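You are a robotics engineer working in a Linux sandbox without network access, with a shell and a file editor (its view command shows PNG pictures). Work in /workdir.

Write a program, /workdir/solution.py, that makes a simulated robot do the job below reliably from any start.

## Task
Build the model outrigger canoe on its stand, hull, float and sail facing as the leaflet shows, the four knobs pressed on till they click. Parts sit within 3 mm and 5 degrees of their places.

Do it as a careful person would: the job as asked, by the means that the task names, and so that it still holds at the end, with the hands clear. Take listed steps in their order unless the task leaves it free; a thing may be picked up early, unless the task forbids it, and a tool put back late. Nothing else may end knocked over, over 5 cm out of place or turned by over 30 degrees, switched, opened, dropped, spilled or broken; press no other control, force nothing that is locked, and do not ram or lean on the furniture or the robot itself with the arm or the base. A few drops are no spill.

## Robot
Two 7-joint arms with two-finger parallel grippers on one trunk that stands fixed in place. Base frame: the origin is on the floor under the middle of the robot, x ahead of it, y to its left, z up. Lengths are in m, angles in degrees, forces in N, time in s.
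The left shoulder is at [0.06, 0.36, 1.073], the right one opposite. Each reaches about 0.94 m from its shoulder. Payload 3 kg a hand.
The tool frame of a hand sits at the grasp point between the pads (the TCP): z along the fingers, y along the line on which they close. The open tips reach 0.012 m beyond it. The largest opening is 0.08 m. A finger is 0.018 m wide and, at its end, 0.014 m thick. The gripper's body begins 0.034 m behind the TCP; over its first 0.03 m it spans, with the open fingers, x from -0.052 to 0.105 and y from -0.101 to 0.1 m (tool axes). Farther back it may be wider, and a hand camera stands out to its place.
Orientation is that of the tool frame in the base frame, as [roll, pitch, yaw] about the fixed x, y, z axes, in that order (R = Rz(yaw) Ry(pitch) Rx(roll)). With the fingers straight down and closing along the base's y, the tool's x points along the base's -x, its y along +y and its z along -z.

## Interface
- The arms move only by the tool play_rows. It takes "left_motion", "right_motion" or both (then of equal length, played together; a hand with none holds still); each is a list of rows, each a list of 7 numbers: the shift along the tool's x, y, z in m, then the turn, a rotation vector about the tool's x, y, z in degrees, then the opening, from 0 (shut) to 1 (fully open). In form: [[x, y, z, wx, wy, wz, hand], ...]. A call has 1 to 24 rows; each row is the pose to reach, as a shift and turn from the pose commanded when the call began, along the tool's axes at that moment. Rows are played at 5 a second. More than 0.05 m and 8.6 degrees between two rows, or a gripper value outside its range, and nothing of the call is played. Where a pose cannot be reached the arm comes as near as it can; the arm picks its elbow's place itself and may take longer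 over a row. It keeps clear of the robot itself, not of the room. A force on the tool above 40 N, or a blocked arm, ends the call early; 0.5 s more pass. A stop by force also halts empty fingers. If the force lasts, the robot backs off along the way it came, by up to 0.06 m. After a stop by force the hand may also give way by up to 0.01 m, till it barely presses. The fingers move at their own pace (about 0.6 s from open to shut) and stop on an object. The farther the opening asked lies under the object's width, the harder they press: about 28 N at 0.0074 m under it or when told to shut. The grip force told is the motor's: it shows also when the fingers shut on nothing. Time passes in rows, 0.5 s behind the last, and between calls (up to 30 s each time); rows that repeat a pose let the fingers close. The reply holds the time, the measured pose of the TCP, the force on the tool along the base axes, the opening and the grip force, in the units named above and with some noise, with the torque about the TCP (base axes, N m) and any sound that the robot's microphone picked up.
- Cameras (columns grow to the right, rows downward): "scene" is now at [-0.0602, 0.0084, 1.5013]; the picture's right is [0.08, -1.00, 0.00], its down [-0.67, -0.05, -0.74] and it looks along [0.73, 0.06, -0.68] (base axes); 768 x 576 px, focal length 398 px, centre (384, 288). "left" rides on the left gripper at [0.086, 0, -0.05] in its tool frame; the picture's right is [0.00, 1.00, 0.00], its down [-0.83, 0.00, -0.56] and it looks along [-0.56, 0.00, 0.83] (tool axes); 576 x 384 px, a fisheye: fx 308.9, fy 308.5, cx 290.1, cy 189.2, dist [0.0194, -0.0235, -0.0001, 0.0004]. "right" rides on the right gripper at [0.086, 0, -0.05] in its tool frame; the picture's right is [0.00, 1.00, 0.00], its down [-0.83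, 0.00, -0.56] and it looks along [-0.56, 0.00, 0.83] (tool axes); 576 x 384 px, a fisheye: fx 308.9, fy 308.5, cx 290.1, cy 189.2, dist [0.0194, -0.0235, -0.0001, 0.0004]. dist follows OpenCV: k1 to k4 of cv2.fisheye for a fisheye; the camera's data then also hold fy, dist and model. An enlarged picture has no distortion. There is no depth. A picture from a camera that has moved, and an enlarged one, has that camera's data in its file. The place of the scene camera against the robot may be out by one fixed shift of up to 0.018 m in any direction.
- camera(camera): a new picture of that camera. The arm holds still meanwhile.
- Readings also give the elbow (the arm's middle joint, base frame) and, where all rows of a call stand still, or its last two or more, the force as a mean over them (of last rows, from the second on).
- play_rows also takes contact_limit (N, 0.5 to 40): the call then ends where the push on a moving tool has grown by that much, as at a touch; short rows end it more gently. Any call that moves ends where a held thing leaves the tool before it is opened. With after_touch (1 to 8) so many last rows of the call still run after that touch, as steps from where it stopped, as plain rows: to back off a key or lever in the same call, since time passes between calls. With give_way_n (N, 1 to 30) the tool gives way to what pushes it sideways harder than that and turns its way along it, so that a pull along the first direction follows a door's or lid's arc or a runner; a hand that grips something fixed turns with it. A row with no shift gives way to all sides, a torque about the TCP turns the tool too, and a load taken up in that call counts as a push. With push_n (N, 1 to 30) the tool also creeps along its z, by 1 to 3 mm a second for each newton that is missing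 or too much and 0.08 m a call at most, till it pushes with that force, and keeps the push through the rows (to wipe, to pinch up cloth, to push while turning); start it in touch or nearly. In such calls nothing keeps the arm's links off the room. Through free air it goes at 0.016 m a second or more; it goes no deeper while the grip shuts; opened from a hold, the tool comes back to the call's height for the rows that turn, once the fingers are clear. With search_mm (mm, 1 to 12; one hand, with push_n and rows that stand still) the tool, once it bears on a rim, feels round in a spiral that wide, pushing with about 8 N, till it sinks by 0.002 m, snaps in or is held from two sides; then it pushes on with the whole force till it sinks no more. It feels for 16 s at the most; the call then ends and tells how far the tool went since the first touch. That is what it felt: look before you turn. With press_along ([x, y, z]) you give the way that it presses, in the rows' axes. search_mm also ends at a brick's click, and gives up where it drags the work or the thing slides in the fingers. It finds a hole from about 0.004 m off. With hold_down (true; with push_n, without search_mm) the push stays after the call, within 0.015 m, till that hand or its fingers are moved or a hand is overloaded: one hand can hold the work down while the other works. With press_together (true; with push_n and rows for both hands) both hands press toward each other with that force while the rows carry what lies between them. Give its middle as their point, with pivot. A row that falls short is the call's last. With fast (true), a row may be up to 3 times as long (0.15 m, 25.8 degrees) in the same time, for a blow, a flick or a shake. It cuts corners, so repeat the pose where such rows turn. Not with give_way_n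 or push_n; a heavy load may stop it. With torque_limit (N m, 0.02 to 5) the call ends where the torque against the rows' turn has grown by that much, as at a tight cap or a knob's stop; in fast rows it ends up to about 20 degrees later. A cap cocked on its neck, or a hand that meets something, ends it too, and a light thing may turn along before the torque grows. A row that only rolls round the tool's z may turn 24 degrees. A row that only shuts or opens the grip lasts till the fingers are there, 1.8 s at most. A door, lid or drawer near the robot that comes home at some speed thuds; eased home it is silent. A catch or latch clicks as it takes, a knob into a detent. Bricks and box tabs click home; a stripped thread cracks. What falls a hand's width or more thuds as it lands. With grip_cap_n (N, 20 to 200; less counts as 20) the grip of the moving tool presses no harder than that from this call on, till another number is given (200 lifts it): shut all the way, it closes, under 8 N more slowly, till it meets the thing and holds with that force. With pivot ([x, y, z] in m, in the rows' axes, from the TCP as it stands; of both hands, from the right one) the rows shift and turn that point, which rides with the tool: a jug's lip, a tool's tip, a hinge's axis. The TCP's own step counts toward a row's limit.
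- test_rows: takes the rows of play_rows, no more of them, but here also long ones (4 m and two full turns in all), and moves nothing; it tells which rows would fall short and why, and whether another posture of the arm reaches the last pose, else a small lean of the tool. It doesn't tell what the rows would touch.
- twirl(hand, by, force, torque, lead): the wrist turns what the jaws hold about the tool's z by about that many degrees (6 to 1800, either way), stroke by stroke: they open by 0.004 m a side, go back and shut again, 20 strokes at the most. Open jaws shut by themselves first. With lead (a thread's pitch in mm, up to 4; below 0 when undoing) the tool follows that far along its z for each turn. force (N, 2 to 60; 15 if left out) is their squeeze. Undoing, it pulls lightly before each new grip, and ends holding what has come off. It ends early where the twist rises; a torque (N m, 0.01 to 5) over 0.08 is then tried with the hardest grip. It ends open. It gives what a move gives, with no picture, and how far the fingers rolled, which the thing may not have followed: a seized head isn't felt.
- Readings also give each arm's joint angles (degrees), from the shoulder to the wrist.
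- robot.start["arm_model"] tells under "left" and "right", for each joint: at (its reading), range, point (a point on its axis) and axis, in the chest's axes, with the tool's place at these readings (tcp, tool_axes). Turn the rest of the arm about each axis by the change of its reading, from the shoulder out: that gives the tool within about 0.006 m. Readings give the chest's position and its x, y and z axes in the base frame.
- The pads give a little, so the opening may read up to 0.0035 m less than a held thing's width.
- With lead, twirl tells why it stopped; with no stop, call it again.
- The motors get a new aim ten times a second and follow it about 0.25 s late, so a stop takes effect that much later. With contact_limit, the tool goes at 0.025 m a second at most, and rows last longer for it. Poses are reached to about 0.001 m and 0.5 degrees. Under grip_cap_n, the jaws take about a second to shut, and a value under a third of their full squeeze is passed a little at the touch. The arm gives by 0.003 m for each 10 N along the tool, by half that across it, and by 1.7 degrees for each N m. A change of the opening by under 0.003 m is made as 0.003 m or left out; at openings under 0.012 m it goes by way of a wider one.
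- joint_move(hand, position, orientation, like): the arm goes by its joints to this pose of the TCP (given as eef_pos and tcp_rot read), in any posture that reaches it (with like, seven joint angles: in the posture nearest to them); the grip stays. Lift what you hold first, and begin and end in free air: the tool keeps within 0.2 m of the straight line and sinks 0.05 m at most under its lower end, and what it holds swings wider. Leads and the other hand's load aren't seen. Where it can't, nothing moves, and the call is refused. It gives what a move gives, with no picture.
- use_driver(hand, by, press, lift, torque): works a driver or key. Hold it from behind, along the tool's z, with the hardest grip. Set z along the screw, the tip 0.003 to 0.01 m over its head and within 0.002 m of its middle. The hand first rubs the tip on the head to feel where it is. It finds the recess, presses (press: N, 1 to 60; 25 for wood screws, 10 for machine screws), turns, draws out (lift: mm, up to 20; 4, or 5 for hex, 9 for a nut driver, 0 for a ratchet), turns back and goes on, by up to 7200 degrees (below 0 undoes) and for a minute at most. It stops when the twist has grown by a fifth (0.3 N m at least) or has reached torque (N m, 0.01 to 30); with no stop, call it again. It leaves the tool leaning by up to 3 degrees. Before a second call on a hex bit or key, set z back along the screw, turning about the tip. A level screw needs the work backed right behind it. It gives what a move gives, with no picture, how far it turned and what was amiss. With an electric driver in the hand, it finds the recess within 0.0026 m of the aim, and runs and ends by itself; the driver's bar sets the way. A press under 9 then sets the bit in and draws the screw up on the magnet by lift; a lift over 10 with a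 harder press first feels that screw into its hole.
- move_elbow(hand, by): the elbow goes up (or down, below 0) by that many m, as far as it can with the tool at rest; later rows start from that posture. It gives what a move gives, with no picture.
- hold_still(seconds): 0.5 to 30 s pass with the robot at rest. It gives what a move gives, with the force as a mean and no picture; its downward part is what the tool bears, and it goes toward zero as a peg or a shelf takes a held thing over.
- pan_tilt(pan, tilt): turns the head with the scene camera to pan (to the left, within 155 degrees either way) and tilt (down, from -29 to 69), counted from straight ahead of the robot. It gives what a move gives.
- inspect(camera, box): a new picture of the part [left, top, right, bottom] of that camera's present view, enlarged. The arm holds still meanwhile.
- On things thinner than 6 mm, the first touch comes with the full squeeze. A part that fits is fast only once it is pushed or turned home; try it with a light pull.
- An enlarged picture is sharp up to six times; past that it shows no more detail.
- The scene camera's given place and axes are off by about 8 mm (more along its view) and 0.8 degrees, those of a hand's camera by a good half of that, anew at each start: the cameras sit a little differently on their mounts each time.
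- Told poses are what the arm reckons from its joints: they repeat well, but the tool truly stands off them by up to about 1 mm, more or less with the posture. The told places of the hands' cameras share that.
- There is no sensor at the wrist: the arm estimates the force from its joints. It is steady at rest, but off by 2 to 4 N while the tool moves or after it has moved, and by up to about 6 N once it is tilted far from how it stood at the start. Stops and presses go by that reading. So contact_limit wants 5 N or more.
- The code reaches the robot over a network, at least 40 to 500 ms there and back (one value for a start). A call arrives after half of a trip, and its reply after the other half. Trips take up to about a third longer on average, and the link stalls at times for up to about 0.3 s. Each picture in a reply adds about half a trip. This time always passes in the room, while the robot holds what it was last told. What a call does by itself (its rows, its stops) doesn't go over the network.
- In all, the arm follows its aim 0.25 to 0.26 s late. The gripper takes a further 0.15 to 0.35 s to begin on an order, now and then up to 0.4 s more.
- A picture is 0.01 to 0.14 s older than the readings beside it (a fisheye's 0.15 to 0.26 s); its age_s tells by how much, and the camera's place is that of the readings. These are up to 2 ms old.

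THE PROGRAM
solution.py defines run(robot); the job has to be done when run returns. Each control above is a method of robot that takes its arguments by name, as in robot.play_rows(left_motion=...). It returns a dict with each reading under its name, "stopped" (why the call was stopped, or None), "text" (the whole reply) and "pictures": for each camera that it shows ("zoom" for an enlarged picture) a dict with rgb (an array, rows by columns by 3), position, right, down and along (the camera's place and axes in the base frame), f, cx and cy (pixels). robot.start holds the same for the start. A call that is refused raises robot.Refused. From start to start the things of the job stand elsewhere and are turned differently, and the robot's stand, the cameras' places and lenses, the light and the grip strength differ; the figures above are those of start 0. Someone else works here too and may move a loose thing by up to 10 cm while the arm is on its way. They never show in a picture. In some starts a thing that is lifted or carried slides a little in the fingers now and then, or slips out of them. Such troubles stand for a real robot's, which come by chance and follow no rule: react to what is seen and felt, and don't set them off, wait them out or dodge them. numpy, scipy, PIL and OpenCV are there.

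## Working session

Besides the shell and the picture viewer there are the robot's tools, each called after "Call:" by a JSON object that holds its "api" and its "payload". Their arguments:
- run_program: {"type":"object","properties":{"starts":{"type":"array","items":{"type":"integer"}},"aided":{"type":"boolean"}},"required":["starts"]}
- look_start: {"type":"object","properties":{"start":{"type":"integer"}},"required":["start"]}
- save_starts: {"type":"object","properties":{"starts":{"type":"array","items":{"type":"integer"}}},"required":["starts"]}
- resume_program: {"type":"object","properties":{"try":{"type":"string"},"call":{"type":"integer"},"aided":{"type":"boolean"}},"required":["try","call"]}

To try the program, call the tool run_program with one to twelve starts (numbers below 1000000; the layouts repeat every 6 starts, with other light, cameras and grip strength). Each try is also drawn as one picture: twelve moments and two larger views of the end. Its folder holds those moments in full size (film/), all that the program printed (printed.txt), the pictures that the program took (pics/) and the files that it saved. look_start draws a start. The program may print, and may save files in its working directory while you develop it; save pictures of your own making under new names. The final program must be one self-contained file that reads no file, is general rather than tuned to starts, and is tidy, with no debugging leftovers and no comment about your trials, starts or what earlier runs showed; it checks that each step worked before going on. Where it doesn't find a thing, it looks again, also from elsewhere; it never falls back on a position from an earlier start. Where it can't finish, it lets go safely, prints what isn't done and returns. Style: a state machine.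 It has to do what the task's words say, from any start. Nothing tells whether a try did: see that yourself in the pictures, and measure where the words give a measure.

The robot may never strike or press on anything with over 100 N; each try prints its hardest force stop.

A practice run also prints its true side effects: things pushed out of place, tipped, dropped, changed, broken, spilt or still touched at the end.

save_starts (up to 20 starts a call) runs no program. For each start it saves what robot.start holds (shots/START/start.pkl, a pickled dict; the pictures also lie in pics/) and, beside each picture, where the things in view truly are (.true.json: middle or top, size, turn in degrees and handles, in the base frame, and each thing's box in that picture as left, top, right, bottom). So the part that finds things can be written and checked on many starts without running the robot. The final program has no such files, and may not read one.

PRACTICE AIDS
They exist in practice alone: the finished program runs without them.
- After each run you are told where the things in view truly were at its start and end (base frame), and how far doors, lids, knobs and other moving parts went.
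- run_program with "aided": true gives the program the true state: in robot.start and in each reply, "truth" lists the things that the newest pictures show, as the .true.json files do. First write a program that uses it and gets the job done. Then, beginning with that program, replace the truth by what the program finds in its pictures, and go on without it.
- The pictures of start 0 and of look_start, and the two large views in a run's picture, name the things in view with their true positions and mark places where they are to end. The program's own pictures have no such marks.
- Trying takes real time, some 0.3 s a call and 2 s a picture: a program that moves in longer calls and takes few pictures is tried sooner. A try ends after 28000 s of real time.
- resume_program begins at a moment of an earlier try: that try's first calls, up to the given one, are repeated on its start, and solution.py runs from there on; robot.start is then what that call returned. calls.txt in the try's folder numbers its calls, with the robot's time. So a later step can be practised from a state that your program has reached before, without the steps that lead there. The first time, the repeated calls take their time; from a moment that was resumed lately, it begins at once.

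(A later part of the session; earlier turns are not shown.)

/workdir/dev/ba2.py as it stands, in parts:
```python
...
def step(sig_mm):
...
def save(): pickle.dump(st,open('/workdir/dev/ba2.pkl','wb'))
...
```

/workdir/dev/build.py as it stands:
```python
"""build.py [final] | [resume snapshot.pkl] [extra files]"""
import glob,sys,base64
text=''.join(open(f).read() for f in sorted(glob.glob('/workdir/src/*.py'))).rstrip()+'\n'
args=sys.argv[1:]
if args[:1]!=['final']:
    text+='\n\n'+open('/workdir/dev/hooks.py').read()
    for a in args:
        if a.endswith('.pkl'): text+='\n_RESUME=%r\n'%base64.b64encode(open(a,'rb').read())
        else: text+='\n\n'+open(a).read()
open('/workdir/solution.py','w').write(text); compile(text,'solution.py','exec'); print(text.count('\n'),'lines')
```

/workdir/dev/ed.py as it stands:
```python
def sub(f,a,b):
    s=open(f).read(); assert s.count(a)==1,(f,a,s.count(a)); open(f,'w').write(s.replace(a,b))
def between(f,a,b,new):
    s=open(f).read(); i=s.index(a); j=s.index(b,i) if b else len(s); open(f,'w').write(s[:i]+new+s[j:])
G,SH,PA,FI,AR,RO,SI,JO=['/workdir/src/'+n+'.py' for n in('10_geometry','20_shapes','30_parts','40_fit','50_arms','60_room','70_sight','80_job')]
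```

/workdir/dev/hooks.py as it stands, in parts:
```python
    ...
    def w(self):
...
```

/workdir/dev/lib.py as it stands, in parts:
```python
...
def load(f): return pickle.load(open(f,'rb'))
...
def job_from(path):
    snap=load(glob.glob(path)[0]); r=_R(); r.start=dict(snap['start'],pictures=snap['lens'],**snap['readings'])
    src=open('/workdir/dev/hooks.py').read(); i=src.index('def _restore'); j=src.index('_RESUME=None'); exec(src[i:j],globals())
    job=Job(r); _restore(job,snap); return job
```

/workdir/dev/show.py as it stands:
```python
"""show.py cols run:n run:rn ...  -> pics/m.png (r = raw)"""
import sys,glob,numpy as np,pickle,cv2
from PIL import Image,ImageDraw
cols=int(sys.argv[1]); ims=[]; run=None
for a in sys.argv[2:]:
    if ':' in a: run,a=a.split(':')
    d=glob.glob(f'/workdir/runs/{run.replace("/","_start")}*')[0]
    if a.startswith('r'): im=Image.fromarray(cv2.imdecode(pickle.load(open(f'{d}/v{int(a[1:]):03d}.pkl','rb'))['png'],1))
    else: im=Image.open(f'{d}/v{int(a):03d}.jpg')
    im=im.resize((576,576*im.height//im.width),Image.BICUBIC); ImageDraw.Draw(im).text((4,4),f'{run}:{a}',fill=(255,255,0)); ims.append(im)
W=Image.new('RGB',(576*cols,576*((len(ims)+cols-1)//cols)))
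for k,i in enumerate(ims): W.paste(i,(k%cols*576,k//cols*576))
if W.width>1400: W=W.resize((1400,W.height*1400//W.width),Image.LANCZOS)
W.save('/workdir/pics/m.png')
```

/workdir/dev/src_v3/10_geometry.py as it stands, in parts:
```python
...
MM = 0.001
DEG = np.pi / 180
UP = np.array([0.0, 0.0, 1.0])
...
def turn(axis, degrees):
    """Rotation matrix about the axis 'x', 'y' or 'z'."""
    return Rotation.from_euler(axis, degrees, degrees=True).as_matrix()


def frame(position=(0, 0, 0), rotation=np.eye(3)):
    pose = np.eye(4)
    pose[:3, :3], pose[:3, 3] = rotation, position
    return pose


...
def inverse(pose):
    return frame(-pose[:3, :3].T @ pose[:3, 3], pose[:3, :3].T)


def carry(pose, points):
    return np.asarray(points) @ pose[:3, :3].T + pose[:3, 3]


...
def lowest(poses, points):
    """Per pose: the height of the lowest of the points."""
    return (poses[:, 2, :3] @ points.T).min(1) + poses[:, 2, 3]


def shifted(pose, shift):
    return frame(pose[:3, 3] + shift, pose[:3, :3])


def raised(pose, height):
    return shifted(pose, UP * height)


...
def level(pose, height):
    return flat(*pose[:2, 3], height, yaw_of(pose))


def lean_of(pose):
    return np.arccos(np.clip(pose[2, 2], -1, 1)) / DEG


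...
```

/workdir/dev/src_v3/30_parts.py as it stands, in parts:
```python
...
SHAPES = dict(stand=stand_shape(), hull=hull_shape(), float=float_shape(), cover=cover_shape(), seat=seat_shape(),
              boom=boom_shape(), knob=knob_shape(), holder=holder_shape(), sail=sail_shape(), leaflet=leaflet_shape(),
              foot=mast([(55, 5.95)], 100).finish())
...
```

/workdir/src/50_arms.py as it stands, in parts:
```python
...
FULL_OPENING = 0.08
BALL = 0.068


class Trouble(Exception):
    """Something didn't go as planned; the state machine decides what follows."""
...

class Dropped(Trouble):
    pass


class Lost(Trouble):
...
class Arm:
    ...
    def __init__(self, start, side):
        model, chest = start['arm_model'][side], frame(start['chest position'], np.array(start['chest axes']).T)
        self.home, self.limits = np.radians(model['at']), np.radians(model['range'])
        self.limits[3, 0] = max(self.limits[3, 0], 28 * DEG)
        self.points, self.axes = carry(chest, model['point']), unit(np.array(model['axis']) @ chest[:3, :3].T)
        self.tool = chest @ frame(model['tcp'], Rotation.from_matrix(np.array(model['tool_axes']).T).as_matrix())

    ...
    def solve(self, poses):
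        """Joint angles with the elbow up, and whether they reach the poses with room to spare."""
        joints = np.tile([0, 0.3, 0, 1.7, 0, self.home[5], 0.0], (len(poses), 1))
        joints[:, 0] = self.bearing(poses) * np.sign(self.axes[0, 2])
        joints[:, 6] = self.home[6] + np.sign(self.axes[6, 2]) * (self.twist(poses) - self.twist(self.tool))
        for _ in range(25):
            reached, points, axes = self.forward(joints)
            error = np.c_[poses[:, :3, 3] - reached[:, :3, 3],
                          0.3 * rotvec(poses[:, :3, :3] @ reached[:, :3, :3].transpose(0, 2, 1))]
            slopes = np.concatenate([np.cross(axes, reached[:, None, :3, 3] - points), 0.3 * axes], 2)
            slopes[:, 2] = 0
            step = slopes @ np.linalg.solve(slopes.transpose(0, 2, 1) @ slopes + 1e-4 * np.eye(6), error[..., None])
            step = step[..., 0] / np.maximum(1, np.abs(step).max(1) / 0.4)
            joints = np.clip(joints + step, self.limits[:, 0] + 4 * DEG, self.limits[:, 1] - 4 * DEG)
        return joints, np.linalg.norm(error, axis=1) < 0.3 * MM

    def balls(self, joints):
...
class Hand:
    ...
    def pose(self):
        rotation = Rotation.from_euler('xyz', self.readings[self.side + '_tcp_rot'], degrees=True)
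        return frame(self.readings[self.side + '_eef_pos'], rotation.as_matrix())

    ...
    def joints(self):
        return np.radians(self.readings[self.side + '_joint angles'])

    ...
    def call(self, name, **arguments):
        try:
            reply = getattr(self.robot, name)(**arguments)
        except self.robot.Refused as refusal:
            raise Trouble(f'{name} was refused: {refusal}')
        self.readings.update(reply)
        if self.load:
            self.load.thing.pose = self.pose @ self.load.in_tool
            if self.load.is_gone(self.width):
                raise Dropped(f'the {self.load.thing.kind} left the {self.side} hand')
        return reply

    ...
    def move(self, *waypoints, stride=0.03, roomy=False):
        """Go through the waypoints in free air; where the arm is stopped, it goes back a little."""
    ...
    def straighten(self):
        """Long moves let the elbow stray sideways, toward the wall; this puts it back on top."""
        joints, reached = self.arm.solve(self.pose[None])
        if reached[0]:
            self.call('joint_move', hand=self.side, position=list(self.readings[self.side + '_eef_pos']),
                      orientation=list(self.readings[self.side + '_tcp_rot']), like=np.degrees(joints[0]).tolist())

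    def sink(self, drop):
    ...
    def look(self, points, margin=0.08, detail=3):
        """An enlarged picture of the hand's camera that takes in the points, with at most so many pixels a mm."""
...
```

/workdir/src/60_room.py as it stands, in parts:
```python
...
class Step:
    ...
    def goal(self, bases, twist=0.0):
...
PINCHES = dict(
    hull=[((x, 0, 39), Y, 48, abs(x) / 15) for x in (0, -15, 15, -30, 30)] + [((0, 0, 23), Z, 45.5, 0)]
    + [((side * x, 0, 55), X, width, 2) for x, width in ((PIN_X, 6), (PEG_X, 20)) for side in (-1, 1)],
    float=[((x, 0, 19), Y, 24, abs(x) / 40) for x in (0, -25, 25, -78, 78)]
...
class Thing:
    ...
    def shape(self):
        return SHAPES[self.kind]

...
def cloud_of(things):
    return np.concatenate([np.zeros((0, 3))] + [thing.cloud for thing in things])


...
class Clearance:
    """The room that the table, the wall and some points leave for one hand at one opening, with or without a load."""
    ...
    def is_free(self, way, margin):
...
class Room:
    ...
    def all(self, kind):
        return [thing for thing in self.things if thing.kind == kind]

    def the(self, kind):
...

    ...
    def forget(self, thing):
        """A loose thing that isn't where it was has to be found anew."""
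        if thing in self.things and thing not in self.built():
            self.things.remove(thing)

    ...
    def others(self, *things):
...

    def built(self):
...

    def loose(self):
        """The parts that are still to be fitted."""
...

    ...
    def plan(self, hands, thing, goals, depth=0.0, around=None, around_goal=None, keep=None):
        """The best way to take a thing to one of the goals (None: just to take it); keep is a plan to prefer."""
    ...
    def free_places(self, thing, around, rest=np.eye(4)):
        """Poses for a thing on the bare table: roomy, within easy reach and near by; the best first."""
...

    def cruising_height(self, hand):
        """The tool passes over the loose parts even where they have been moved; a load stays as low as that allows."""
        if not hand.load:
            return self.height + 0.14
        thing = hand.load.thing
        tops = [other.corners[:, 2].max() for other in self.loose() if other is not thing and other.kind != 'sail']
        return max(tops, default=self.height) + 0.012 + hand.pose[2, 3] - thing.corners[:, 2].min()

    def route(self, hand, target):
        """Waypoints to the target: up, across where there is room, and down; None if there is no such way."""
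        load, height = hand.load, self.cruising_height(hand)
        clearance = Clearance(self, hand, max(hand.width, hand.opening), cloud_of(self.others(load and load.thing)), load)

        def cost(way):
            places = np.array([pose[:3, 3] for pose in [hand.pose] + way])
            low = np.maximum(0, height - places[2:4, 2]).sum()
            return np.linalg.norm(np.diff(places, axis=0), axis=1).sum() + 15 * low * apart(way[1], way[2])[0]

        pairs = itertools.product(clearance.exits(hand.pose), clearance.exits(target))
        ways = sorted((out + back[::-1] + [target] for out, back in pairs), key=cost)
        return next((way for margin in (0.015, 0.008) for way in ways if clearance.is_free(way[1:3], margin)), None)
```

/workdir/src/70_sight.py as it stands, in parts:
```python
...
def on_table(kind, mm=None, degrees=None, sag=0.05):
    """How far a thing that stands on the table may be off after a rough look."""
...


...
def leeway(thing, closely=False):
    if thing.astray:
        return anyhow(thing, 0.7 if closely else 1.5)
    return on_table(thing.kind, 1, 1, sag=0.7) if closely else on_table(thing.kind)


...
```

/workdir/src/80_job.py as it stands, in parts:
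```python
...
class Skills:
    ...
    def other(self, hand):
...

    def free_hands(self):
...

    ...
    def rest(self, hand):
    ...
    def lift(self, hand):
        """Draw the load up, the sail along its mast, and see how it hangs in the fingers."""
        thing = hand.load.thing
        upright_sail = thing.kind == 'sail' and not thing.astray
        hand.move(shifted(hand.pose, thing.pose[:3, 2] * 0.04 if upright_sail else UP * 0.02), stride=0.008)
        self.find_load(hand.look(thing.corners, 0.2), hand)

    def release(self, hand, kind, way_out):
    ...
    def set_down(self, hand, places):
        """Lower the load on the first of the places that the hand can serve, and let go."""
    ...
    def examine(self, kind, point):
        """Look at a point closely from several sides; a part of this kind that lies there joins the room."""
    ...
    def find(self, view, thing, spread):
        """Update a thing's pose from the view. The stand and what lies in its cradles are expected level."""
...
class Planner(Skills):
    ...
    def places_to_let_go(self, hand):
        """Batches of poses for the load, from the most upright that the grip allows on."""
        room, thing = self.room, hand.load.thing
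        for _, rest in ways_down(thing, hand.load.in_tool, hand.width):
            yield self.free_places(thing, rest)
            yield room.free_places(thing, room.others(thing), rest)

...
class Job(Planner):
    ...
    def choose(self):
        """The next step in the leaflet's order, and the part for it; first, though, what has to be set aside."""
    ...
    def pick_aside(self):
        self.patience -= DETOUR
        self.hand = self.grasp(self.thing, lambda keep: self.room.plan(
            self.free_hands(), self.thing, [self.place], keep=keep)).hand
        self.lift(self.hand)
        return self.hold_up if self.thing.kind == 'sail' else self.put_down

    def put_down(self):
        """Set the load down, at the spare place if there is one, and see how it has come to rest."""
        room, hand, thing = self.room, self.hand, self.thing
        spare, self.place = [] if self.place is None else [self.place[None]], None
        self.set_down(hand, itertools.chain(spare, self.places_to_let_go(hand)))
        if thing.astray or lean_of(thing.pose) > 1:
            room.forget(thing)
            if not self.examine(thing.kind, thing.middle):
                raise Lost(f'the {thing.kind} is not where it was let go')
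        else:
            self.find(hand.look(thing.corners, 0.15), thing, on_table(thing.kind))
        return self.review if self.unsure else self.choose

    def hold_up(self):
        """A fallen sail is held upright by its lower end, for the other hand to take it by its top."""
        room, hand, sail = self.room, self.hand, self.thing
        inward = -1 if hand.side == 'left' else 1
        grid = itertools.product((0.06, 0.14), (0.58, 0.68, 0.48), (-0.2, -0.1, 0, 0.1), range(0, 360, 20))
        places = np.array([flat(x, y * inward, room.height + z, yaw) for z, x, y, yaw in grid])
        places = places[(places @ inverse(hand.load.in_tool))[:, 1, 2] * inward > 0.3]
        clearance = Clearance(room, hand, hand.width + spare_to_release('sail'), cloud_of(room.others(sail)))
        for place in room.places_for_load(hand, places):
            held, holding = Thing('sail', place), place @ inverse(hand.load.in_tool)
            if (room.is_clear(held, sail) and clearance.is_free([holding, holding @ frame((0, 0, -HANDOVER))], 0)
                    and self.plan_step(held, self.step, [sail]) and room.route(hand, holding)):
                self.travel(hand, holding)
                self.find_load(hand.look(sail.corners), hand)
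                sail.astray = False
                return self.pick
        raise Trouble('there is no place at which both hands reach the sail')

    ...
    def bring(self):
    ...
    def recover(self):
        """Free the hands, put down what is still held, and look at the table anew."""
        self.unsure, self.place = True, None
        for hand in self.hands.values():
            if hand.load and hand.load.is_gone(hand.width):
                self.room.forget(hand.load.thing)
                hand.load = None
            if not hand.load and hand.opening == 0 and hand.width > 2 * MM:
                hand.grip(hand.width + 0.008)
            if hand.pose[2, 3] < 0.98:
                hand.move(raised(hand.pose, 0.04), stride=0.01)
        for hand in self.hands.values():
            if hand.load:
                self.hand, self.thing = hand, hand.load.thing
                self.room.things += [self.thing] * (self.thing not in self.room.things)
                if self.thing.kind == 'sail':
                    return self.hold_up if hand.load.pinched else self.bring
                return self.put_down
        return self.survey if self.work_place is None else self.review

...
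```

View /workdir/runs/041_start2/film.png

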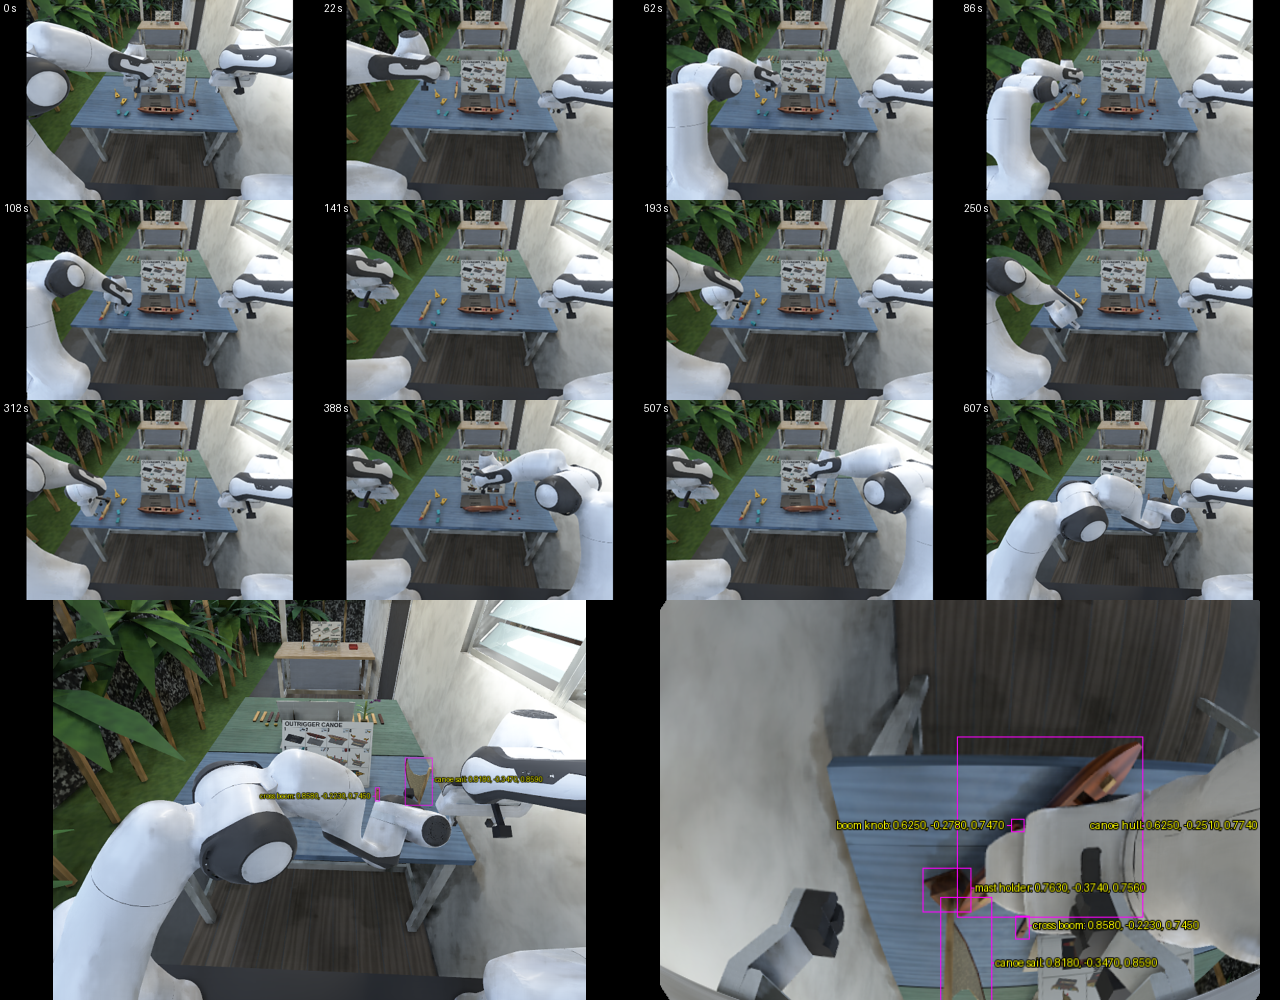

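```bash
cd /workdir && sed -n '243,253p;385,416p' runs/041_start2/log.txt | cut -c1-160; echo; grep -nE "SAY|DROP|INJECT|RECOGNISE" runs/041_start5/log.txt | cut -c1-130; grep -E "^==" runs/041_start5/log.txt | awk '{printf "%s ", $2}'
```

```text
c204 326.5 play_rows r 1  [672.9  26.9 803.3] yaw 89 F [-1.5  1.2 -2.4] w 59.8 g 0 j3 13 j7 -49 ey -0.23 
c206 view 35 right f=250
   fit hull q 0.86 p 0.85 c 0.48 n 542 d [ 0.2  -0.19  0.34  0.01 -0.01  0.  ] at [672.9  26.8 740.4] -91.3 [-0. -0.]
c207 329.4 play_rows r 2  [672.7  26.6 790.5] yaw 89 F [-0.2  0.4  0.3] w 59.8 g 0 j3 13 j7 -49 ey -0.23 
c208 330.7 play_rows r 3  [672.9  26.7 778.3] yaw 89 F [0.5 0.6 2.3] w 59.8 g 0 j3 12 j7 -49 ey -0.23 
c209 333.4 play_rows r 2  [673.2  27.3 778.4] yaw 89 F [ 0.1 -1.6  5.9] w 47.9 g 31 j3 12 j7 -49 ey -0.23 
c210 334.6 play_rows r 3  [673.   27.1 797.2] yaw 89 F [ 0.5  1.4 -4. ] w 47.9 g 31 j3 13 j7 -49 ey -0.23 
c212 view 36 right f=233
   fit hull q 0.86 p 0.85 c 0.39 n 563 d [-0.01 -0.05 -0.07 -0.13  0.05 -0.07] at [673.3  27.2 759.3] -91.3 [-0.2  0. ]
== hold_aside hull (call 212, 75s cpu)
c213 DROP right [656.6 -45.1 860.5] stopped in row 8 (right hand): the held thing left the tool; the commanded pose 
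c338 561.7 play_rows l 1  [724.2  48.3 805.6] yaw -177 F [0.1 0.1 0.9] w 17.8 g 0 j3 2 j7 -152 ey 0.24 
c340 view 56 left f=256
   fit hull q 0.84 p 0.84 c 0.65 n 466 d [-0.11  0.37 -2.01  0.05  0.61 -0.01] at [674.2 -12.5 753.6] -86.4 [55.1  3.5]
c341 564.5 play_rows l 2  [723.3  49.1 790.2] yaw -176 F [0.9 0.2 1.2] w 17.8 g 0 j3 2 j7 -152 ey 0.24 
c342 565.5 play_rows l 2  [724.3  48.9 778.7] yaw -177 F [1.3 0.2 1. ] w 17.8 g 0 j3 2 j7 -153 ey 0.24 
c343 566.9 play_rows l 2  [724.4  48.8 779. ] yaw -177 F [1.4 0.1 1.5] w 5.3 g 31 j3 2 j7 -153 ey 0.24 
c344 568.2 play_rows l 3  [724.4  49.4 798.3] yaw -177 F [ 1.9 -0.9 -0.2] w 5.3 g 31 j3 3 j7 -152 ey 0.24 
c346 view 57 left f=237
   fit hull q 0.32 p 0.33 c 0.57 n 409 d [-0.6  -0.11  3.67 -0.57  3.19  0.47] at [674.  -11.9 777.2] -86.1 [55.9  3.9]
   fit hull q 0.90 p 0.90 c 0.78 n 420 d [ 1.66  0.49 -7.22  6.68 -0.07  1.87] at [676.2 -11.3 766.3] -84.6 [55.   3.3]
== put_down hull (call 346, 129s cpu)
c347 575.6 play_rows l 10  [674.6 -33.1 891. ] yaw -180 F [ 3.2  1.5 -1. ] w 5.3 g 31 j3 -6 j7 -137 ey 0.20 
c348 577.4 play_rows l 5  [ 624.8 -117.7  887.1] yaw 177 F [ 3.8  2.6 -1.8] w 5.3 g 31 j3 -32 j7 -101 ey 0.13 
c349 579.3 joint_move l   [ 625.5 -116.7  887. ] yaw 177 F [ 3.6  1.2 -0.1] w 5.3 g 31 j3 0 j7 -84 ey 0.19 
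c350 580.9 play_rows l 5  [ 574.5 -199.4  884.7] yaw 174 F [ 6.3  5.2 -1.2] w 5.3 g 31 j3 -9 j7 -48 ey 0.13 
c351 582.5 play_rows l 5  [ 564.8 -215.4  817.9] yaw 173 F [ 5.9  3.5 -0.2] w 5.3 g 31 j3 -10 j7 -39 ey 0.10 
c353 view 58 left f=238
   fit hull q 0.14 p 0.17 c -0.60 n 425 d [ 0.23  0.79 -1.16  0.85  0.25 -0.82] at [ 574.5 -273.7  758.3] -90.8 [ 0.4 -0.9]
   fit hull q 0.25 p 0.22 c -0.63 n 434 d [ 32.5   -3.71  14.3   -1.74 -20.48  -1.44] at [ 606.8 -278.2  773.8] -91.7 [-19.9   1.9]
   fit hull q 0.29 p 0.23 c -0.53 n 466 d [ 45.93 -16.01  14.63 -13.55 -35.54  -4.19] at [ 620.2 -290.5  774.1] -98.1 [-32.4  13.8]
c354 585.7 play_rows l 2  [ 565.5 -215.2  806.7] yaw 173 F [ 3.5  3.9 -0.3] w 5.3 g 31 j3 -10 j7 -38 ey 0.10 
c355 587.1 play_rows l 4 {'contact_limit': 8} [ 566.  -214.5  799.8] yaw 173 F [5.6 4.7 0.6] w 5.3 g 31 j3 -10 j7 -37 ey 0.09 
c356 588.5 play_rows l 2  [ 565.5 -214.7  799.3] yaw 173 F [5.2 4.3 1.6] w 12.9 g 0 j3 -10 j7 -38 ey 0.09 
c357 590.1 play_rows l 5  [ 565.5 -214.7  839.6] yaw 173 F [5.9 3.6 1.8] w 12.9 g 0 j3 -10 j7 -40 ey 0.11 
c358 592.8 play_rows l 6  [ 546.9 -239.6  906. ] yaw 179 F [3.7 1.7 0.1] w 80.1 g 0 j3 2 j7 -74 ey 0.14 left hand out of reach, approached as far as the arm can
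c359 593.6 play_rows l 5  [ 546.8 -239.7  906. ] yaw 179 F [4. 2. 0.] w 80.1 g 0 j3 2 j7 -74 ey 0.14 left hand out of reach, approached as far as the arm can: r
c360 594.5 play_rows l 1  [ 546.8 -239.7  906. ] yaw 179 F [3.8 1.8 0.1] w 80.1 g 0 j3 2 j7 -74 ey 0.14 left hand out of reach, approached as far as the arm can
SAY Trouble: the left arm was stopped: it fell short
== recover hull (call 360, 134s cpu)
c361 595.3 play_rows l 5  [ 546.8 -239.7  906. ] yaw 179 F [3.8 2.  0. ] w 80.1 g 0 j3 2 j7 -74 ey 0.14 left hand out of reach, approached as far as the arm can
c362 596.1 play_rows l 1  [ 546.8 -239.7  906. ] yaw 179 F [ 3.9  2.  -0.1] w 80.1 g 0 j3 2 j7 -74 ey 0.14 
SAY Trouble: the left arm was stopped: it fell short

60:c44 DROP right [653.3  48.8 860.2] stopped in row 4 (right hand): the held thing left the tool; the commanded pose 
61:SAY Trouble: the hull left the right hand
98:   RECOGNISE hull [12, 13, 14, 15] (array([653.6,  51.2, 772. ]), 'lean 0', False)
207:INJECT float [774. 246. 850.]
208:c161 DROP left [774.2 245.5 870. ] head pan, tilt: [5.0, 43.2]
209:SAY Trouble: the float left the left hand
242:   RECOGNISE float [33, 34, 35, 36] (array([756.1, 213.9, 757.2]), 'lean 76', True)
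311:   RECOGNISE float [41, 42, 43, 44] (array([673.5, 504.4, 772. ]), 'lean 0', False)
385:SAY Trouble: the hull is not where it was
445:SAY Trouble: joint_move was refused: it found no way there; nothing moved
492:SAY Trouble: joint_move was refused: it found no way there; nothing moved
539:SAY Trouble: joint_move was refused: it found no way there; nothing moved
605:SAY Trouble: the hull is not where it was
685:SAY Trouble: the hull is not where it was
750:SAY Trouble: the cover is not where it was
788:   RECOGNISE cover [85, 86, 87, 88] (array([ 632.8, -343.3,  763. ]), 'lean 0', False)
834:SAY Trouble: the hull is not where it was
904:SAY Trouble: the hull is not where it was
922:SAY Not done: bow cover, stern cover, bow seat, stern seat, bow boom, stern boom, bow knob of the hull, stern knob of the hull
calibrate survey choose pick hold_aside recover review choose pick hold_aside slide_stand bring align enter seat check fitted choose pick bring recover review choose pick_aside put_down choose pick bring align enter seat check fitted choose pick bring recover put_down review choose pick recover review choose pick recover review choose pick recover review choose pick bring recover put_down review choose pick bring recover put_down review choose pick recover review choose pick bring recover put_down review choose pick bring give_up 
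```

```bash
cd /workdir && sed -n '409p;410p' runs/041_start2/log.txt | cut -c100-500; sed -n '326,386p' runs/041_start5/log.txt | grep -vE "view" | cut -c1-150; sed -n '441,445p' runs/041_start5/log.txt | cut -c1-150
```

```text
0.14 left hand out of reach, approached as far as the arm can: row 6 (row 6: the arm would meet the other arm; short by 0.005 m and 3.0 degrees)
4 left hand out of reach, approached as far as the arm can: row 1 (row 1: the arm would meet the other arm; short by 0.008 m and 4.0 degrees)
   fit float q 0.85 p 0.80 c 0.90 n 307 d [-0.31  0.01  0.5   0.59  0.33 -0.04] at [673.5 503.4 760. ] 44.8 [ 0.1 -0.4]
== bring float (call 262, 96s cpu)
c263 458.2 play_rows l 12  [626.4 337.7 855.3] yaw -9 F [-1.5  2.4 -0.8] w 22.4 g 45 j3 16 j7 -0 ey 0.38 
c264 459.8 joint_move l   [627.1 337.7 855.4] yaw -9 F [-2.6  2.3 -0.2] w 22.4 g 45 j3 0 j7 -7 ey 0.35 
c265 463.0 play_rows l 12  [571.7 105.5 869.3] yaw -90 F [-1.9  1.3  0.1] w 22.4 g 45 j3 19 j7 -56 ey 0.31 
c266 464.4 joint_move l   [571.7 104.8 868.7] yaw -90 F [-1.5  1.1 -0.8] w 22.4 g 45 j3 1 j7 -64 ey 0.28 
c267 465.9 play_rows l 4  [572.7 105.2 805.3] yaw -90 F [0.5 1.2 1.3] w 22.4 g 46 j3 1 j7 -63 ey 0.26 
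   fit float q 0.84 p 0.84 c 1.00 n 307 d [ 0.19  0.04  0.34 -0.19 -0.19  0.07] at [573.   91.  783.6] -90.3 [-0.3 -0.1]
   fit stand q 0.55 p 0.53 c 0.01 n 266 d [ 0.38  1.4  -0.71 -0.34  0.04  0.14] at [623.1  91.6 739.3] -90.4 [0.  0.3]
== align float (call 269, 99s cpu)
c270 469.3 play_rows l 3  [572.5 106.9 789.3] yaw -91 F [0.1 1.6 1.6] w 22.4 g 46 j3 2 j7 -64 ey 0.26 
   fit float q 0.82 p 0.83 c 1.00 n 306 d [-0.01 -0.04  0.15 -0.11  0.02 -0.  ] at [572.6  92.3 768.1] -90.8 [-0.3  0.5]
   fit stand q 0.47 p 0.53 c 0.27 n 230 d [ 0.64 -0.78  0.17 -0.02 -0.01 -0.03] at [623.8  90.8 740.2] -90.4 [-0.  0.]
c273 473.4 play_rows l 6  [573.1 106.4 786.1] yaw -91 F [-3.  1.  0.] w 22.4 g 45 j3 2 j7 -64 ey 0.26 
   MISS float align enter probe 0 [-0.56 -0.16  7.97]
== enter float (call 273, 99s cpu)
c274 474.9 play_rows l 4  [573.4 106.2 778.9] yaw -91 F [-2.   2.1 -0.7] w 22.4 g 45 j3 2 j7 -64 ey 0.26 
   fit float q 0.83 p 0.84 c 1.00 n 306 d [-0.02 -0.01  0.09 -0.1   0.02 -0.  ] at [573.4  91.5 757.8] -90.8 [-0.3  0.6]
   fit stand q 0.48 p 0.52 c 0.41 n 254 d [-0.18 -0.92  0.1  -0.06 -0.01 -0.04] at [623.6  89.9 740.1] -90.4 [-0.   0.1]
   MISS float enter seat probe 0 [-1.22  0.29  0.73]
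== seat float (call 276, 100s cpu)
c277 477.9 play_rows l 1  [573.4 106.2 778.8] yaw -91 F [-1.9  2.2 -0.5] w 22.4 g 45 j3 2 j7 -64 ey 0.26 
c278 479.4 play_rows l 2  [573.5 106.2 778.8] yaw -91 F [-3.1  1.7  0.5] w 30.4 g 0 j3 2 j7 -64 ey 0.26 
c279 481.1 play_rows l 5  [572.8 106.4 818.5] yaw -91 F [-0.8  2.5 -0.4] w 30.4 g 0 j3 2 j7 -64 ey 0.27 
== check float (call 279, 100s cpu)
   fit float q 0.82 p 0.78 c 0.79 n 277 d [-0.15  0.95 -0.37 -0.08  0.13 -0.26] at [572.9  91.2 756.7] -90.7 [0.1 0.1]
== fitted float (call 281, 100s cpu)
== choose float (call 281, 100s cpu)
== pick bow cover (call 281, 101s cpu)
c282 486.1 play_rows l 6  [634.6 193.4 884. ] yaw -61 F [-1.8  0.4  0. ] w 20.4 g 0 j3 -3 j7 -48 ey 0.30 
c283 488.0 play_rows l 6  [729.7 321.8 884.3] yaw -18 F [-2.3  0.5  1.4] w 20.4 g 0 j3 -14 j7 -21 ey 0.31 
c284 490.2 play_rows l 7  [821.5 453.1 884. ] yaw 26 F [-3.   1.6  0.3] w 20.4 g 0 j3 -21 j7 11 ey 0.36 
c285 491.8 joint_move l   [821.8 452.5 883.2] yaw 26 F [0.1 1.  0.8] w 20.4 g 0 j3 -0 j7 19 ey 0.40 
c286 493.3 play_rows l 4  [837.5 474.6 820. ] yaw 33 F [-1.8  0.8  1.6] w 20.4 g 0 j3 -2 j7 24 ey 0.40 
   fit cover q 0.83 p 0.80 c 1.00 n 239 d [-0.42 -0.6  -0.04 -0.    0.    0.07] at [803.8 451.6 740. ] 33.7 [0. 0.]
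c289 496.1 play_rows l 1  [836.9 473.4 800.1] yaw 34 F [-0.8  2.7  1.1] w 20.4 g 0 j3 -2 j7 25 ey 0.40 
   fit cover q 0.90 p 0.86 c 0.98 n 236 d [-0.05  0.13 -0.76 -0.    0.   -0.03] at [803.7 451.7 739.2] 33.7 [0. 0.]
c292 499.0 play_rows l 2  [836.8 474.1 785.9] yaw 34 F [-2.3  1.9  0.7] w 20.4 g 0 j3 -2 j7 25 ey 0.40 
c293 500.3 play_rows l 3  [837.4 473.9 772.2] yaw 34 F [-1.7  0.6  2.8] w 20.4 g 0 j3 -2 j7 25 ey 0.40 
c294 501.6 play_rows l 2  [837.1 473.8 773.5] yaw 34 F [-0.6  1.7  1.6] w 8.1 g 45 j3 -2 j7 25 ey 0.40 
c295 502.9 play_rows l 3  [837.1 473.8 793. ] yaw 34 F [-1.5  1.8 -1.2] w 8.1 g 45 j3 -2 j7 25 ey 0.40 
   fit cover q 0.89 p 0.87 c 0.96 n 248 d [-0.08 -0.09 -0.95 -0.32  0.19 -0.02] at [803.7 451.4 758.7] 33.7 [0.1 0.3]
== bring bow cover (call 297, 103s cpu)
c298 509.4 play_rows l 12  [789.2 307.4 855. ] yaw -2 F [-1.8  2.1 -0.4] w 8.1 g 45 j3 5 j7 4 ey 0.35 
c299 512.5 play_rows l 12  [721.5  86.4 884.5] yaw -50 F [-2.1 -0.6 -0.8] w 8.1 g 45 j3 16 j7 -21 ey 0.29 
c300 513.8 joint_move l   [721.9  85.8 884.6] yaw -50 F [-2.8  1.7  0.1] w 8.1 g 45 j3 1 j7 -28 ey 0.26 
c301 516.9 play_rows l 12  [667.  -99.  882.5] yaw -91 F [-3.4  1.2  1.3] w 8.1 g 45 j3 10 j7 -50 ey 0.20 
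c302 517.8 play_rows l 1  [665.9 -97.6 867.8] yaw -91 F [-2.2  1.3  1.6] w 8.1 g 45 j3 10 j7 -50 ey 0.20 
   fit cover q 0.89 p 0.84 c 1.00 n 239 d [ 0.07 -0.01  0.01  0.03 -0.16  0.01] at [666.5 -57.8 833.4] -90.6 [-0.3  0.3]
   fit hull q 0.42 p 0.39 c -0.19 n 139 d [-2.71 -2.15  0.24 -0.04 -0.01  0.54] at [666.1  87.1 757.2] -90.2 [-0.  0.]
SAY Trouble: the hull is not where it was
== recover bow cover (call 304, 105s cpu)
c340 585.0 play_rows l 6  [523.4  73.6 951.2] yaw -135 F [-2.2  2.5  2.3] w 20.0 g 0 j3 18 j7 -100 ey 0.31 
c341 586.5 joint_move l   [523.2  73.5 951.3] yaw -134 F [-0.1  0.1  0.1] w 20.0 g 0 j3 5 j7 -102 ey 0.30 
c342 588.6 play_rows l 7  [545.9 -84.1 916.7] yaw 180 F [-2.1  1.4  0.1] w 20.0 g 0 j3 11 j7 -134 ey 0.22 
c343 591.2 play_rows l 6  [ 571.3 -242.8  883.2] yaw 135 F [-2.9  0.8  1. ] w 20.0 g 0 j3 26 j7 -167 ey 0.14 
SAY Trouble: joint_move was refused: it found no way there; nothing moved
```

```bash
cd /workdir && sed -n '186,212p' runs/041_start5/log.txt | grep -E "^c|fit hull|==" | cut -c1-130 | tail -16; python3 dev/show.py 3 041/5:r27 r31 r33 r36 r38 r40 && python3 -c "
from PIL import Image
im=Image.open('/workdir/pics/m.png'); im.resize((1200,im.size[1]*1200//im.size[0])).save('/workdir/pics/m.png')"
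```

```text
c147 256.9 play_rows l 6  [753.5 271.  875.3] yaw 2 F [-1.   0.3  0.4] w 35.6 g 0 j3 7 j7 13 ey 0.35 
c148 259.1 play_rows l 4  [805.4 271.2 806.2] yaw 3 F [-1.   2.7  0.7] w 35.6 g 0 j3 6 j7 13 ey 0.34 
c150 view 28 left f=243
c151 262.4 play_rows l 1  [805.2 267.7 785.5] yaw 2 F [-2.1  1.9 -1.5] w 35.6 g 0 j3 6 j7 12 ey 0.34 
c153 view 29 left f=251
c154 265.5 play_rows l 2  [804.9 268.8 772.9] yaw 2 F [-1.2  0.7  0.9] w 35.6 g 0 j3 6 j7 13 ey 0.33 
c155 266.6 play_rows l 2  [806.1 269.2 761.6] yaw 2 F [-1.9  1.4  0.5] w 35.6 g 0 j3 6 j7 12 ey 0.33 
c156 268.1 play_rows l 2  [806.1 269.2 761.7] yaw 2 F [-1.6  2.   0.9] w 22.4 g 45 j3 6 j7 12 ey 0.33 
c157 269.4 play_rows l 3  [805.6 269.3 782.1] yaw 2 F [-2.2  1.2  0.6] w 22.4 g 45 j3 6 j7 12 ey 0.34 
c159 view 30 left f=237
== bring float (call 159, 58s cpu)
c160 274.4 play_rows l 6  [774.  245.6 849.9] yaw -10 F [-0.3  0.   0.4] w 22.4 g 45 j3 11 j7 4 ey 0.34 
c161 DROP left [774.2 245.5 870. ] head pan, tilt: [5.0, 43.2]
== recover float (call 161, 59s cpu)
c162 280.4 play_rows l 5  [774.6 245.4 910.4] yaw -10 F [-0.8  1.5 -1.5] w 0.0 g 32 j3 11 j7 4 ey 0.34 
== review float (call 162, 59s cpu)
```

View /workdir/pics/m.png

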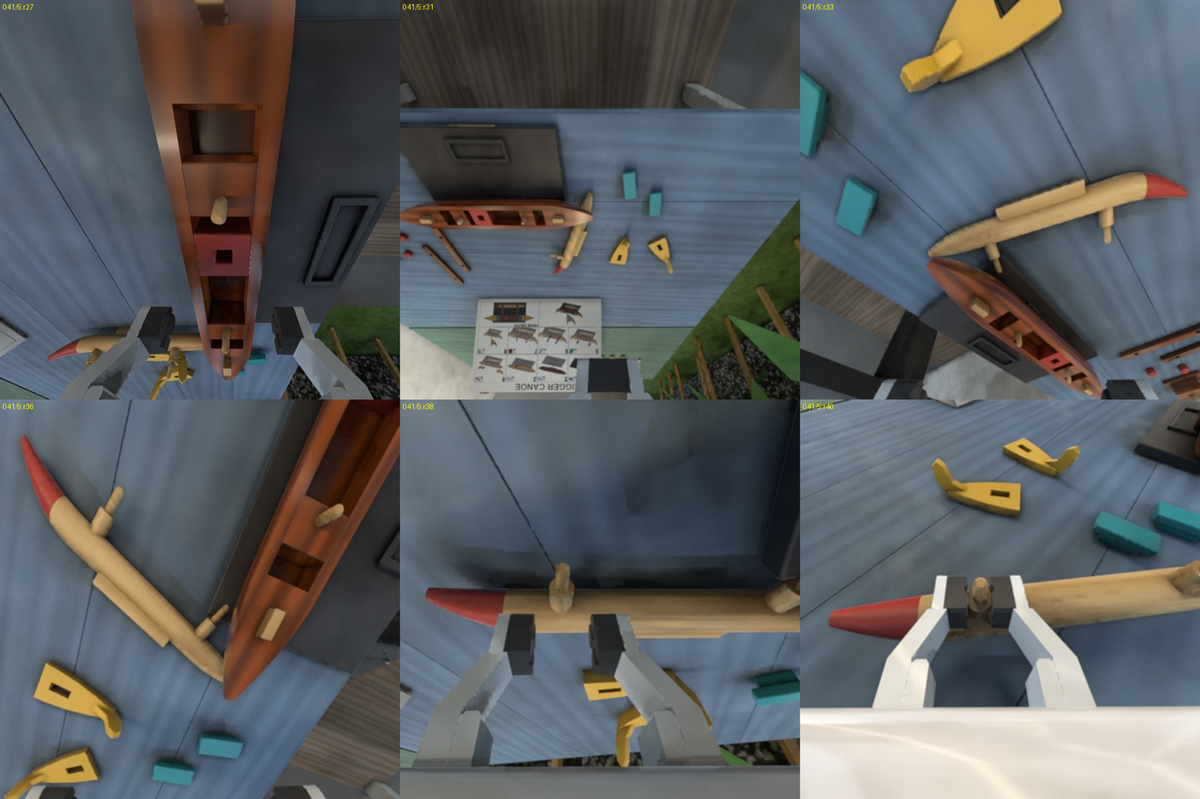

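```bash
cd /workdir && cat > /tmp/e.py <<'E'
exec(open('/workdir/dev/ed.py').read())
# arms
sub(AR,'''class Dropped(Trouble):''','''class Refusal(Trouble):
    pass


class Dropped(Trouble):''')
sub(AR,"raise Trouble(f'{name} was refused","raise Refusal(f'{name} was refused")
sub(AR,'''        if reached[0]:
            self.call('joint_move', hand=self.side, position=list(self.readings[self.side + '_eef_pos']),
                      orientation=list(self.readings[self.side + '_tcp_rot']), like=np.degrees(joints[0]).tolist())
''','''        position, orientation = (list(self.readings[self.side + key]) for key in ('_eef_pos', '_tcp_rot'))
        if reached[0]:
            with suppress(Refusal):
                self.call('joint_move', hand=self.side, position=position, orientation=orientation,
                          like=np.degrees(joints[0]).tolist())
''')
sub(AR,'BALL = 0.068\n','BALL = 0.068\nLANES = dict(left=(-0.2, np.inf), right=(-np.inf, 0.34))\n')
sub(AR,"        self.limits[3, 0] = max(self.limits[3, 0], 28 * DEG)\n","        self.limits[3, 0], self.lane = max(self.limits[3, 0], 28 * DEG), LANES[side]\n")
sub(AR,'''"""Joint angles with the elbow up, and whether they reach the poses with room to spare."""''','''"""Joint angles with the elbow up, and whether they reach the poses, off their limits and off the other arm."""''')
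sub(AR,'''        return joints, np.linalg.norm(error, axis=1) < 0.3 * MM
''','''        in_lane = (self.lane[0] < poses[:, 1, 3]) & (poses[:, 1, 3] < self.lane[1])
        return joints, in_lane & (np.linalg.norm(error, axis=1) < 0.3 * MM)
''')
# room
sub(RO,'''    hull=[((x, 0, 39), Y, 48, abs(x) / 15) for x in (0, -15, 15, -30, 30)] + [((0, 0, 23), Z, 45.5, 0)]
''','''    hull=[((x, 0, 39), Y, 48, abs(x) / 15) for x in (0, -15, 15, -30, 30)]
''')
sub(RO,'''        """A loose thing that isn't where it was has to be found anew."""
        if thing in self.things and thing not in self.built():
''','''        """A thing that isn't where it was has to be found anew, unless others are built on it."""
        bases = ['stand'] + [other.step.base for other in self.things if other.step]
        if thing in self.things and thing.kind not in bases:
''')
between(RO,'''    def cruising_height(self, hand):''','''    def route(self''','''    def way_out(self, hand):
        """The least shift along the table that takes the load from under what hangs over it."""
        cloud, points = hand.load.thing.cloud, cloud_of(self.others(hand.load.thing))
        plan_view, solid = cKDTree(cloud[:, :2]), cKDTree(points)
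        clearance = Clearance(self, hand, hand.width, points)
        for length, yaw in [(0, 0), *itertools.product((0.015, 0.03, 0.05, 0.08), range(0, 360, 30))]:
            shift = turn('z', yaw) @ (length, 0, length and 2 * MM)
            offsets, nearest = plan_view.query((points - shift)[:, :2], distance_upper_bound=4 * MM)
            if np.any(points[offsets < 1, 2] > cloud[nearest[offsets < 1], 2] + 8 * MM):
                continue
            gaps = [solid.query(cloud + share * shift, distance_upper_bound=0.01)[0].min() for share in (0, 0.3, 0.6, 1)]
            if not length or (min(gaps) > min(gaps[0] - MM, 3 * MM)
                              and clearance.is_free([hand.pose, shifted(hand.pose, shift)], -2 * MM)):
                return shift
        return np.zeros(3)

    def cruising_height(self, hand, target):
        """The hand passes over loose parts even where they have been moved; a load stays as low as that allows."""
        if not hand.load:
            return self.height + 0.14
        thing, ahead = hand.load.thing, (target - hand.pose)[:2, 3]
        tops = [other.corners[:, 2].max() for other in self.loose()
                if other.kind != 'sail' and (other.middle - thing.middle)[:2] @ ahead > 0]
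        return max(tops, default=self.height) + 0.012 + hand.pose[2, 3] - thing.corners[:, 2].min()

    def detour(self, clearance, start, end):
        """A waypoint that keeps a load over the bare table, rather than over the stand or the table's edge; or none."""
        back, line = inverse(self.the('stand').pose), clearance.arm.line(start, end)

        def cost(via):
            corners = np.array([start, via, end])[:, :3, 3]
            points = np.linspace(corners[:-1], corners[1:], 30)
            over_stand = np.all(np.abs(carry(back, points)[..., :2]) < SHAPES['stand'].high[:2] + 0.012, -1)
            risk = np.mean(over_stand | (points[..., 0] < self.front + 0.035), 0)
            return np.linalg.norm(np.diff(corners, axis=0), axis=1) @ (1 + 6 * risk)

        vias = np.array([frame((x, pose[1, 3], z), pose[:3, :3]) for pose in line[::-2] for z in (start[2, 3], end[2, 3])
                         for x in np.arange(self.front + 0.05, 0.82, 0.02)])
        vias = sorted((via for via in vias[clearance.arm.solve(vias)[1]] if cost(via) < cost(end) - 0.08), key=cost)
        return list(itertools.islice((via for via in vias[:40] if clearance.is_free([start, via, end], 0.012)), 1))

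''')
sub(RO,'self.cruising_height(hand)\n','self.cruising_height(hand, target)\n')
sub(RO,'''        return next((way for margin in (0.015, 0.008) for way in ways if clearance.is_free(way[1:3], margin)), None)
''','''        way = next((way for margin in (0.015, 0.008) for way in ways if clearance.is_free(way[1:3], margin)), None)
        return way[:2] + self.detour(clearance, *way[1:3]) + way[2:] if way and load else way
''')
# job
sub(JO,'''        upright_sail = thing.kind == 'sail' and not thing.astray
        hand.move(shifted(hand.pose, thing.pose[:3, 2] * 0.04 if upright_sail else UP * 0.02), stride=0.008)
''','''        if thing.kind == 'sail' and not thing.astray:
            hand.move(shifted(hand.pose, thing.pose[:3, 2] * 0.04), stride=0.008)
        else:
            clear = shifted(hand.pose, self.room.way_out(hand))
            hand.move(clear, raised(clear, 0.02), stride=0.008)
''')
sub(JO,'''        if thing.astray:
            return [None]
''','''        if thing.kind == 'hull' and lean_of(thing.pose) > 30:
            upright = level(shifted(thing.pose, -0.01 * thing.pose[:3, 2]), thing.corners[:, 2].min())
            return [upright] if room.plan(hands, thing, [upright]) else [None]
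        if thing.astray:
            return [None]
''')
sub(JO,'''            yield self.free_places(thing, rest)
''','''            if thing.kind != 'hull':
                yield self.free_places(thing, rest)
''')
sub(JO,'''            self.free_hands(), self.thing, [self.place], keep=keep)).hand
        self.lift(self.hand)
        return self.hold_up if self.thing.kind == 'sail' else self.put_down
''','''            self.free_hands(), self.thing, [self.place], keep=keep)).hand
        if self.thing.astray and self.place is not None:
            return self.roll_up
        self.lift(self.hand)
        return self.hold_up if self.thing.kind == 'sail' else self.put_down

    def roll_up(self):
        """The hull is too heavy to hang by a pin, so it is rolled onto its keel where it lies."""
        hand, hull = self.hand, self.thing
        poses = np.array([between(hull.pose, self.place, share / 8) for share in range(1, 9)])
        poses[:, 2, 3] += self.place[2, 3] + MM - lowest(poses, hull.shape.extremes)
        hand.move(*poses @ inverse(hand.load.in_tool), stride=0.006)
        self.release(hand, 'hull', UP * 0.04)
        return self.look_again
''')
between(JO,'''        """Set the load down, at the spare place''','''    def hold_up(self):''','''        """Set the load down, at the spare place if there is one."""
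        spare = [] if self.place is None else [self.place[None]]
        self.set_down(self.hand, itertools.chain(spare, self.places_to_let_go(self.hand)))
        return self.look_again

    def look_again(self):
        """See how the thing that was let go has come to rest."""
        room, thing, self.place = self.room, self.thing, None
        if thing.astray or lean_of(thing.pose) > 1:
            room.forget(thing)
            if not self.examine(thing.kind, thing.middle):
                raise Lost(f'the {thing.kind} is not where it was let go')
        else:
            self.find(self.hand.look(thing.corners, 0.15), thing, on_table(thing.kind))
        return self.review if self.unsure else self.choose

''')
sub(JO,'''            if hand.pose[2, 3] < 0.98:
                hand.move(raised(hand.pose, 0.04), stride=0.01)
''','''            if hand.pose[2, 3] < 0.98:
                with suppress(Bumped):
                    hand.move(raised(hand.pose, 0.04), stride=0.01)
''')
sub(JO,"(-0.2, -0.1, 0, 0.1), range(0, 360, 20))","(-0.15, -0.08, 0, 0.1), range(0, 360, 20))")
E
python3 /tmp/e.py && python3 dev/build.py final && cat > /tmp/a.py <<'E'
exec(open('/workdir/dev/lib.py').read())
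J=job_from(sorted(glob.glob('runs/041_start2/*choose.pkl'))[-1]); t0=time.time()
r=J.choose(); print(r.__name__,J.thing.kind,J.place[:3,3],time.time()-t0); p=J.room.plan(J.free_hands(),J.thing,[J.place]); print(p.hand.side,p.width,p.cost,(J.thing.pose@p.grip)[:3,2],(J.place@p.grip)[:3,2])
f=sorted(glob.glob('runs/041_start5/*put_down.pkl'))[0]; J=job_from(f); h=J.hand; h.readings['left_eef_pos']=np.array(h.readings['left_eef_pos'])-[0,0,.02]; h.load.thing.pose=raised(h.load.thing.pose,-.02); print(f,J.room.way_out(h))
for f in sorted(glob.glob('runs/038_start25/*bring.pkl'))[1:]:
    J=job_from(f); h=J.hand; t0=time.time(); tg=raised(J.goal(),J.step.depth+.02)@inverse(h.load.in_tool); w=J.room.route(h,tg)
    print(J.step.name,h.side,[tuple((p[:3,3]*1e3).round().astype(int).tolist()) for p in [h.pose]+w[1:-2]+w[-1:]],round(time.time()-t0,1))
E
export OMP_NUM_THREADS=1 OPENBLAS_NUM_THREADS=1; python3 /tmp/a.py
```

```text
2305 lines
pick_aside hull [ 0.665 -0.012  0.74 ] 6.746185064315796
left 0.006 3.7913382967548612 [-0.127 -0.004 -0.992] [ 0.927  0.057 -0.37 ]
runs/041_start5/s0210_put_down.pkl [0.015 0.026 0.002]
float left [(797, 268, 781), (797, 268, 846), (594, 238, 868), (572, 88, 868), (572, 88, 803)] 1.8
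bow cover left [(836, 484, 793), (836, 484, 833), (734, -57, 908), (670, -114, 908), (670, -114, 868)] 2.0
stern cover left [(840, 328, 794), (760, 328, 834), (671, 262, 868), (671, 262, 868)] 1.7
bow seat left [(780, 332, 783), (780, 332, 823), (734, -12, 866), (669, -12, 866), (669, -12, 846)] 2.0
stern seat left [(630, 387, 783), (630, 387, 848), (589, 160, 886), (669, 160, 846)] 2.2
bow boom right [(801, -104, 772), (801, -104, 837), (654, -74, 874), (622, 15, 874), (622, 15, 854)] 2.0
stern boom right [(744, -152, 773), (664, -152, 878), (559, 132, 874), (559, 132, 854)] 2.0
bow knob of the hull right [(596, -183, 773), (596, -183, 838), (667, 17, 875), (667, 17, 855)] 1.7
stern knob of the hull right [(665, -217, 773), (585, -217, 813), (667, 133, 874), (667, 133, 854)] 4.2
bow knob of the float right [(633, -167, 774), (633, -167, 814), (573, 16, 855), (573, 16, 855)] 1.5
stern knob of the float right [(678, -158, 775), (678, -158, 895), (794, 78, 857), (570, 131, 857), (570, 131, 857)] 2.4
sail right [(800, -250, 1001), (800, -250, 1001), (734, 12, 1074), (668, 49, 1074), (668, 49, 1034)] 1.4
```

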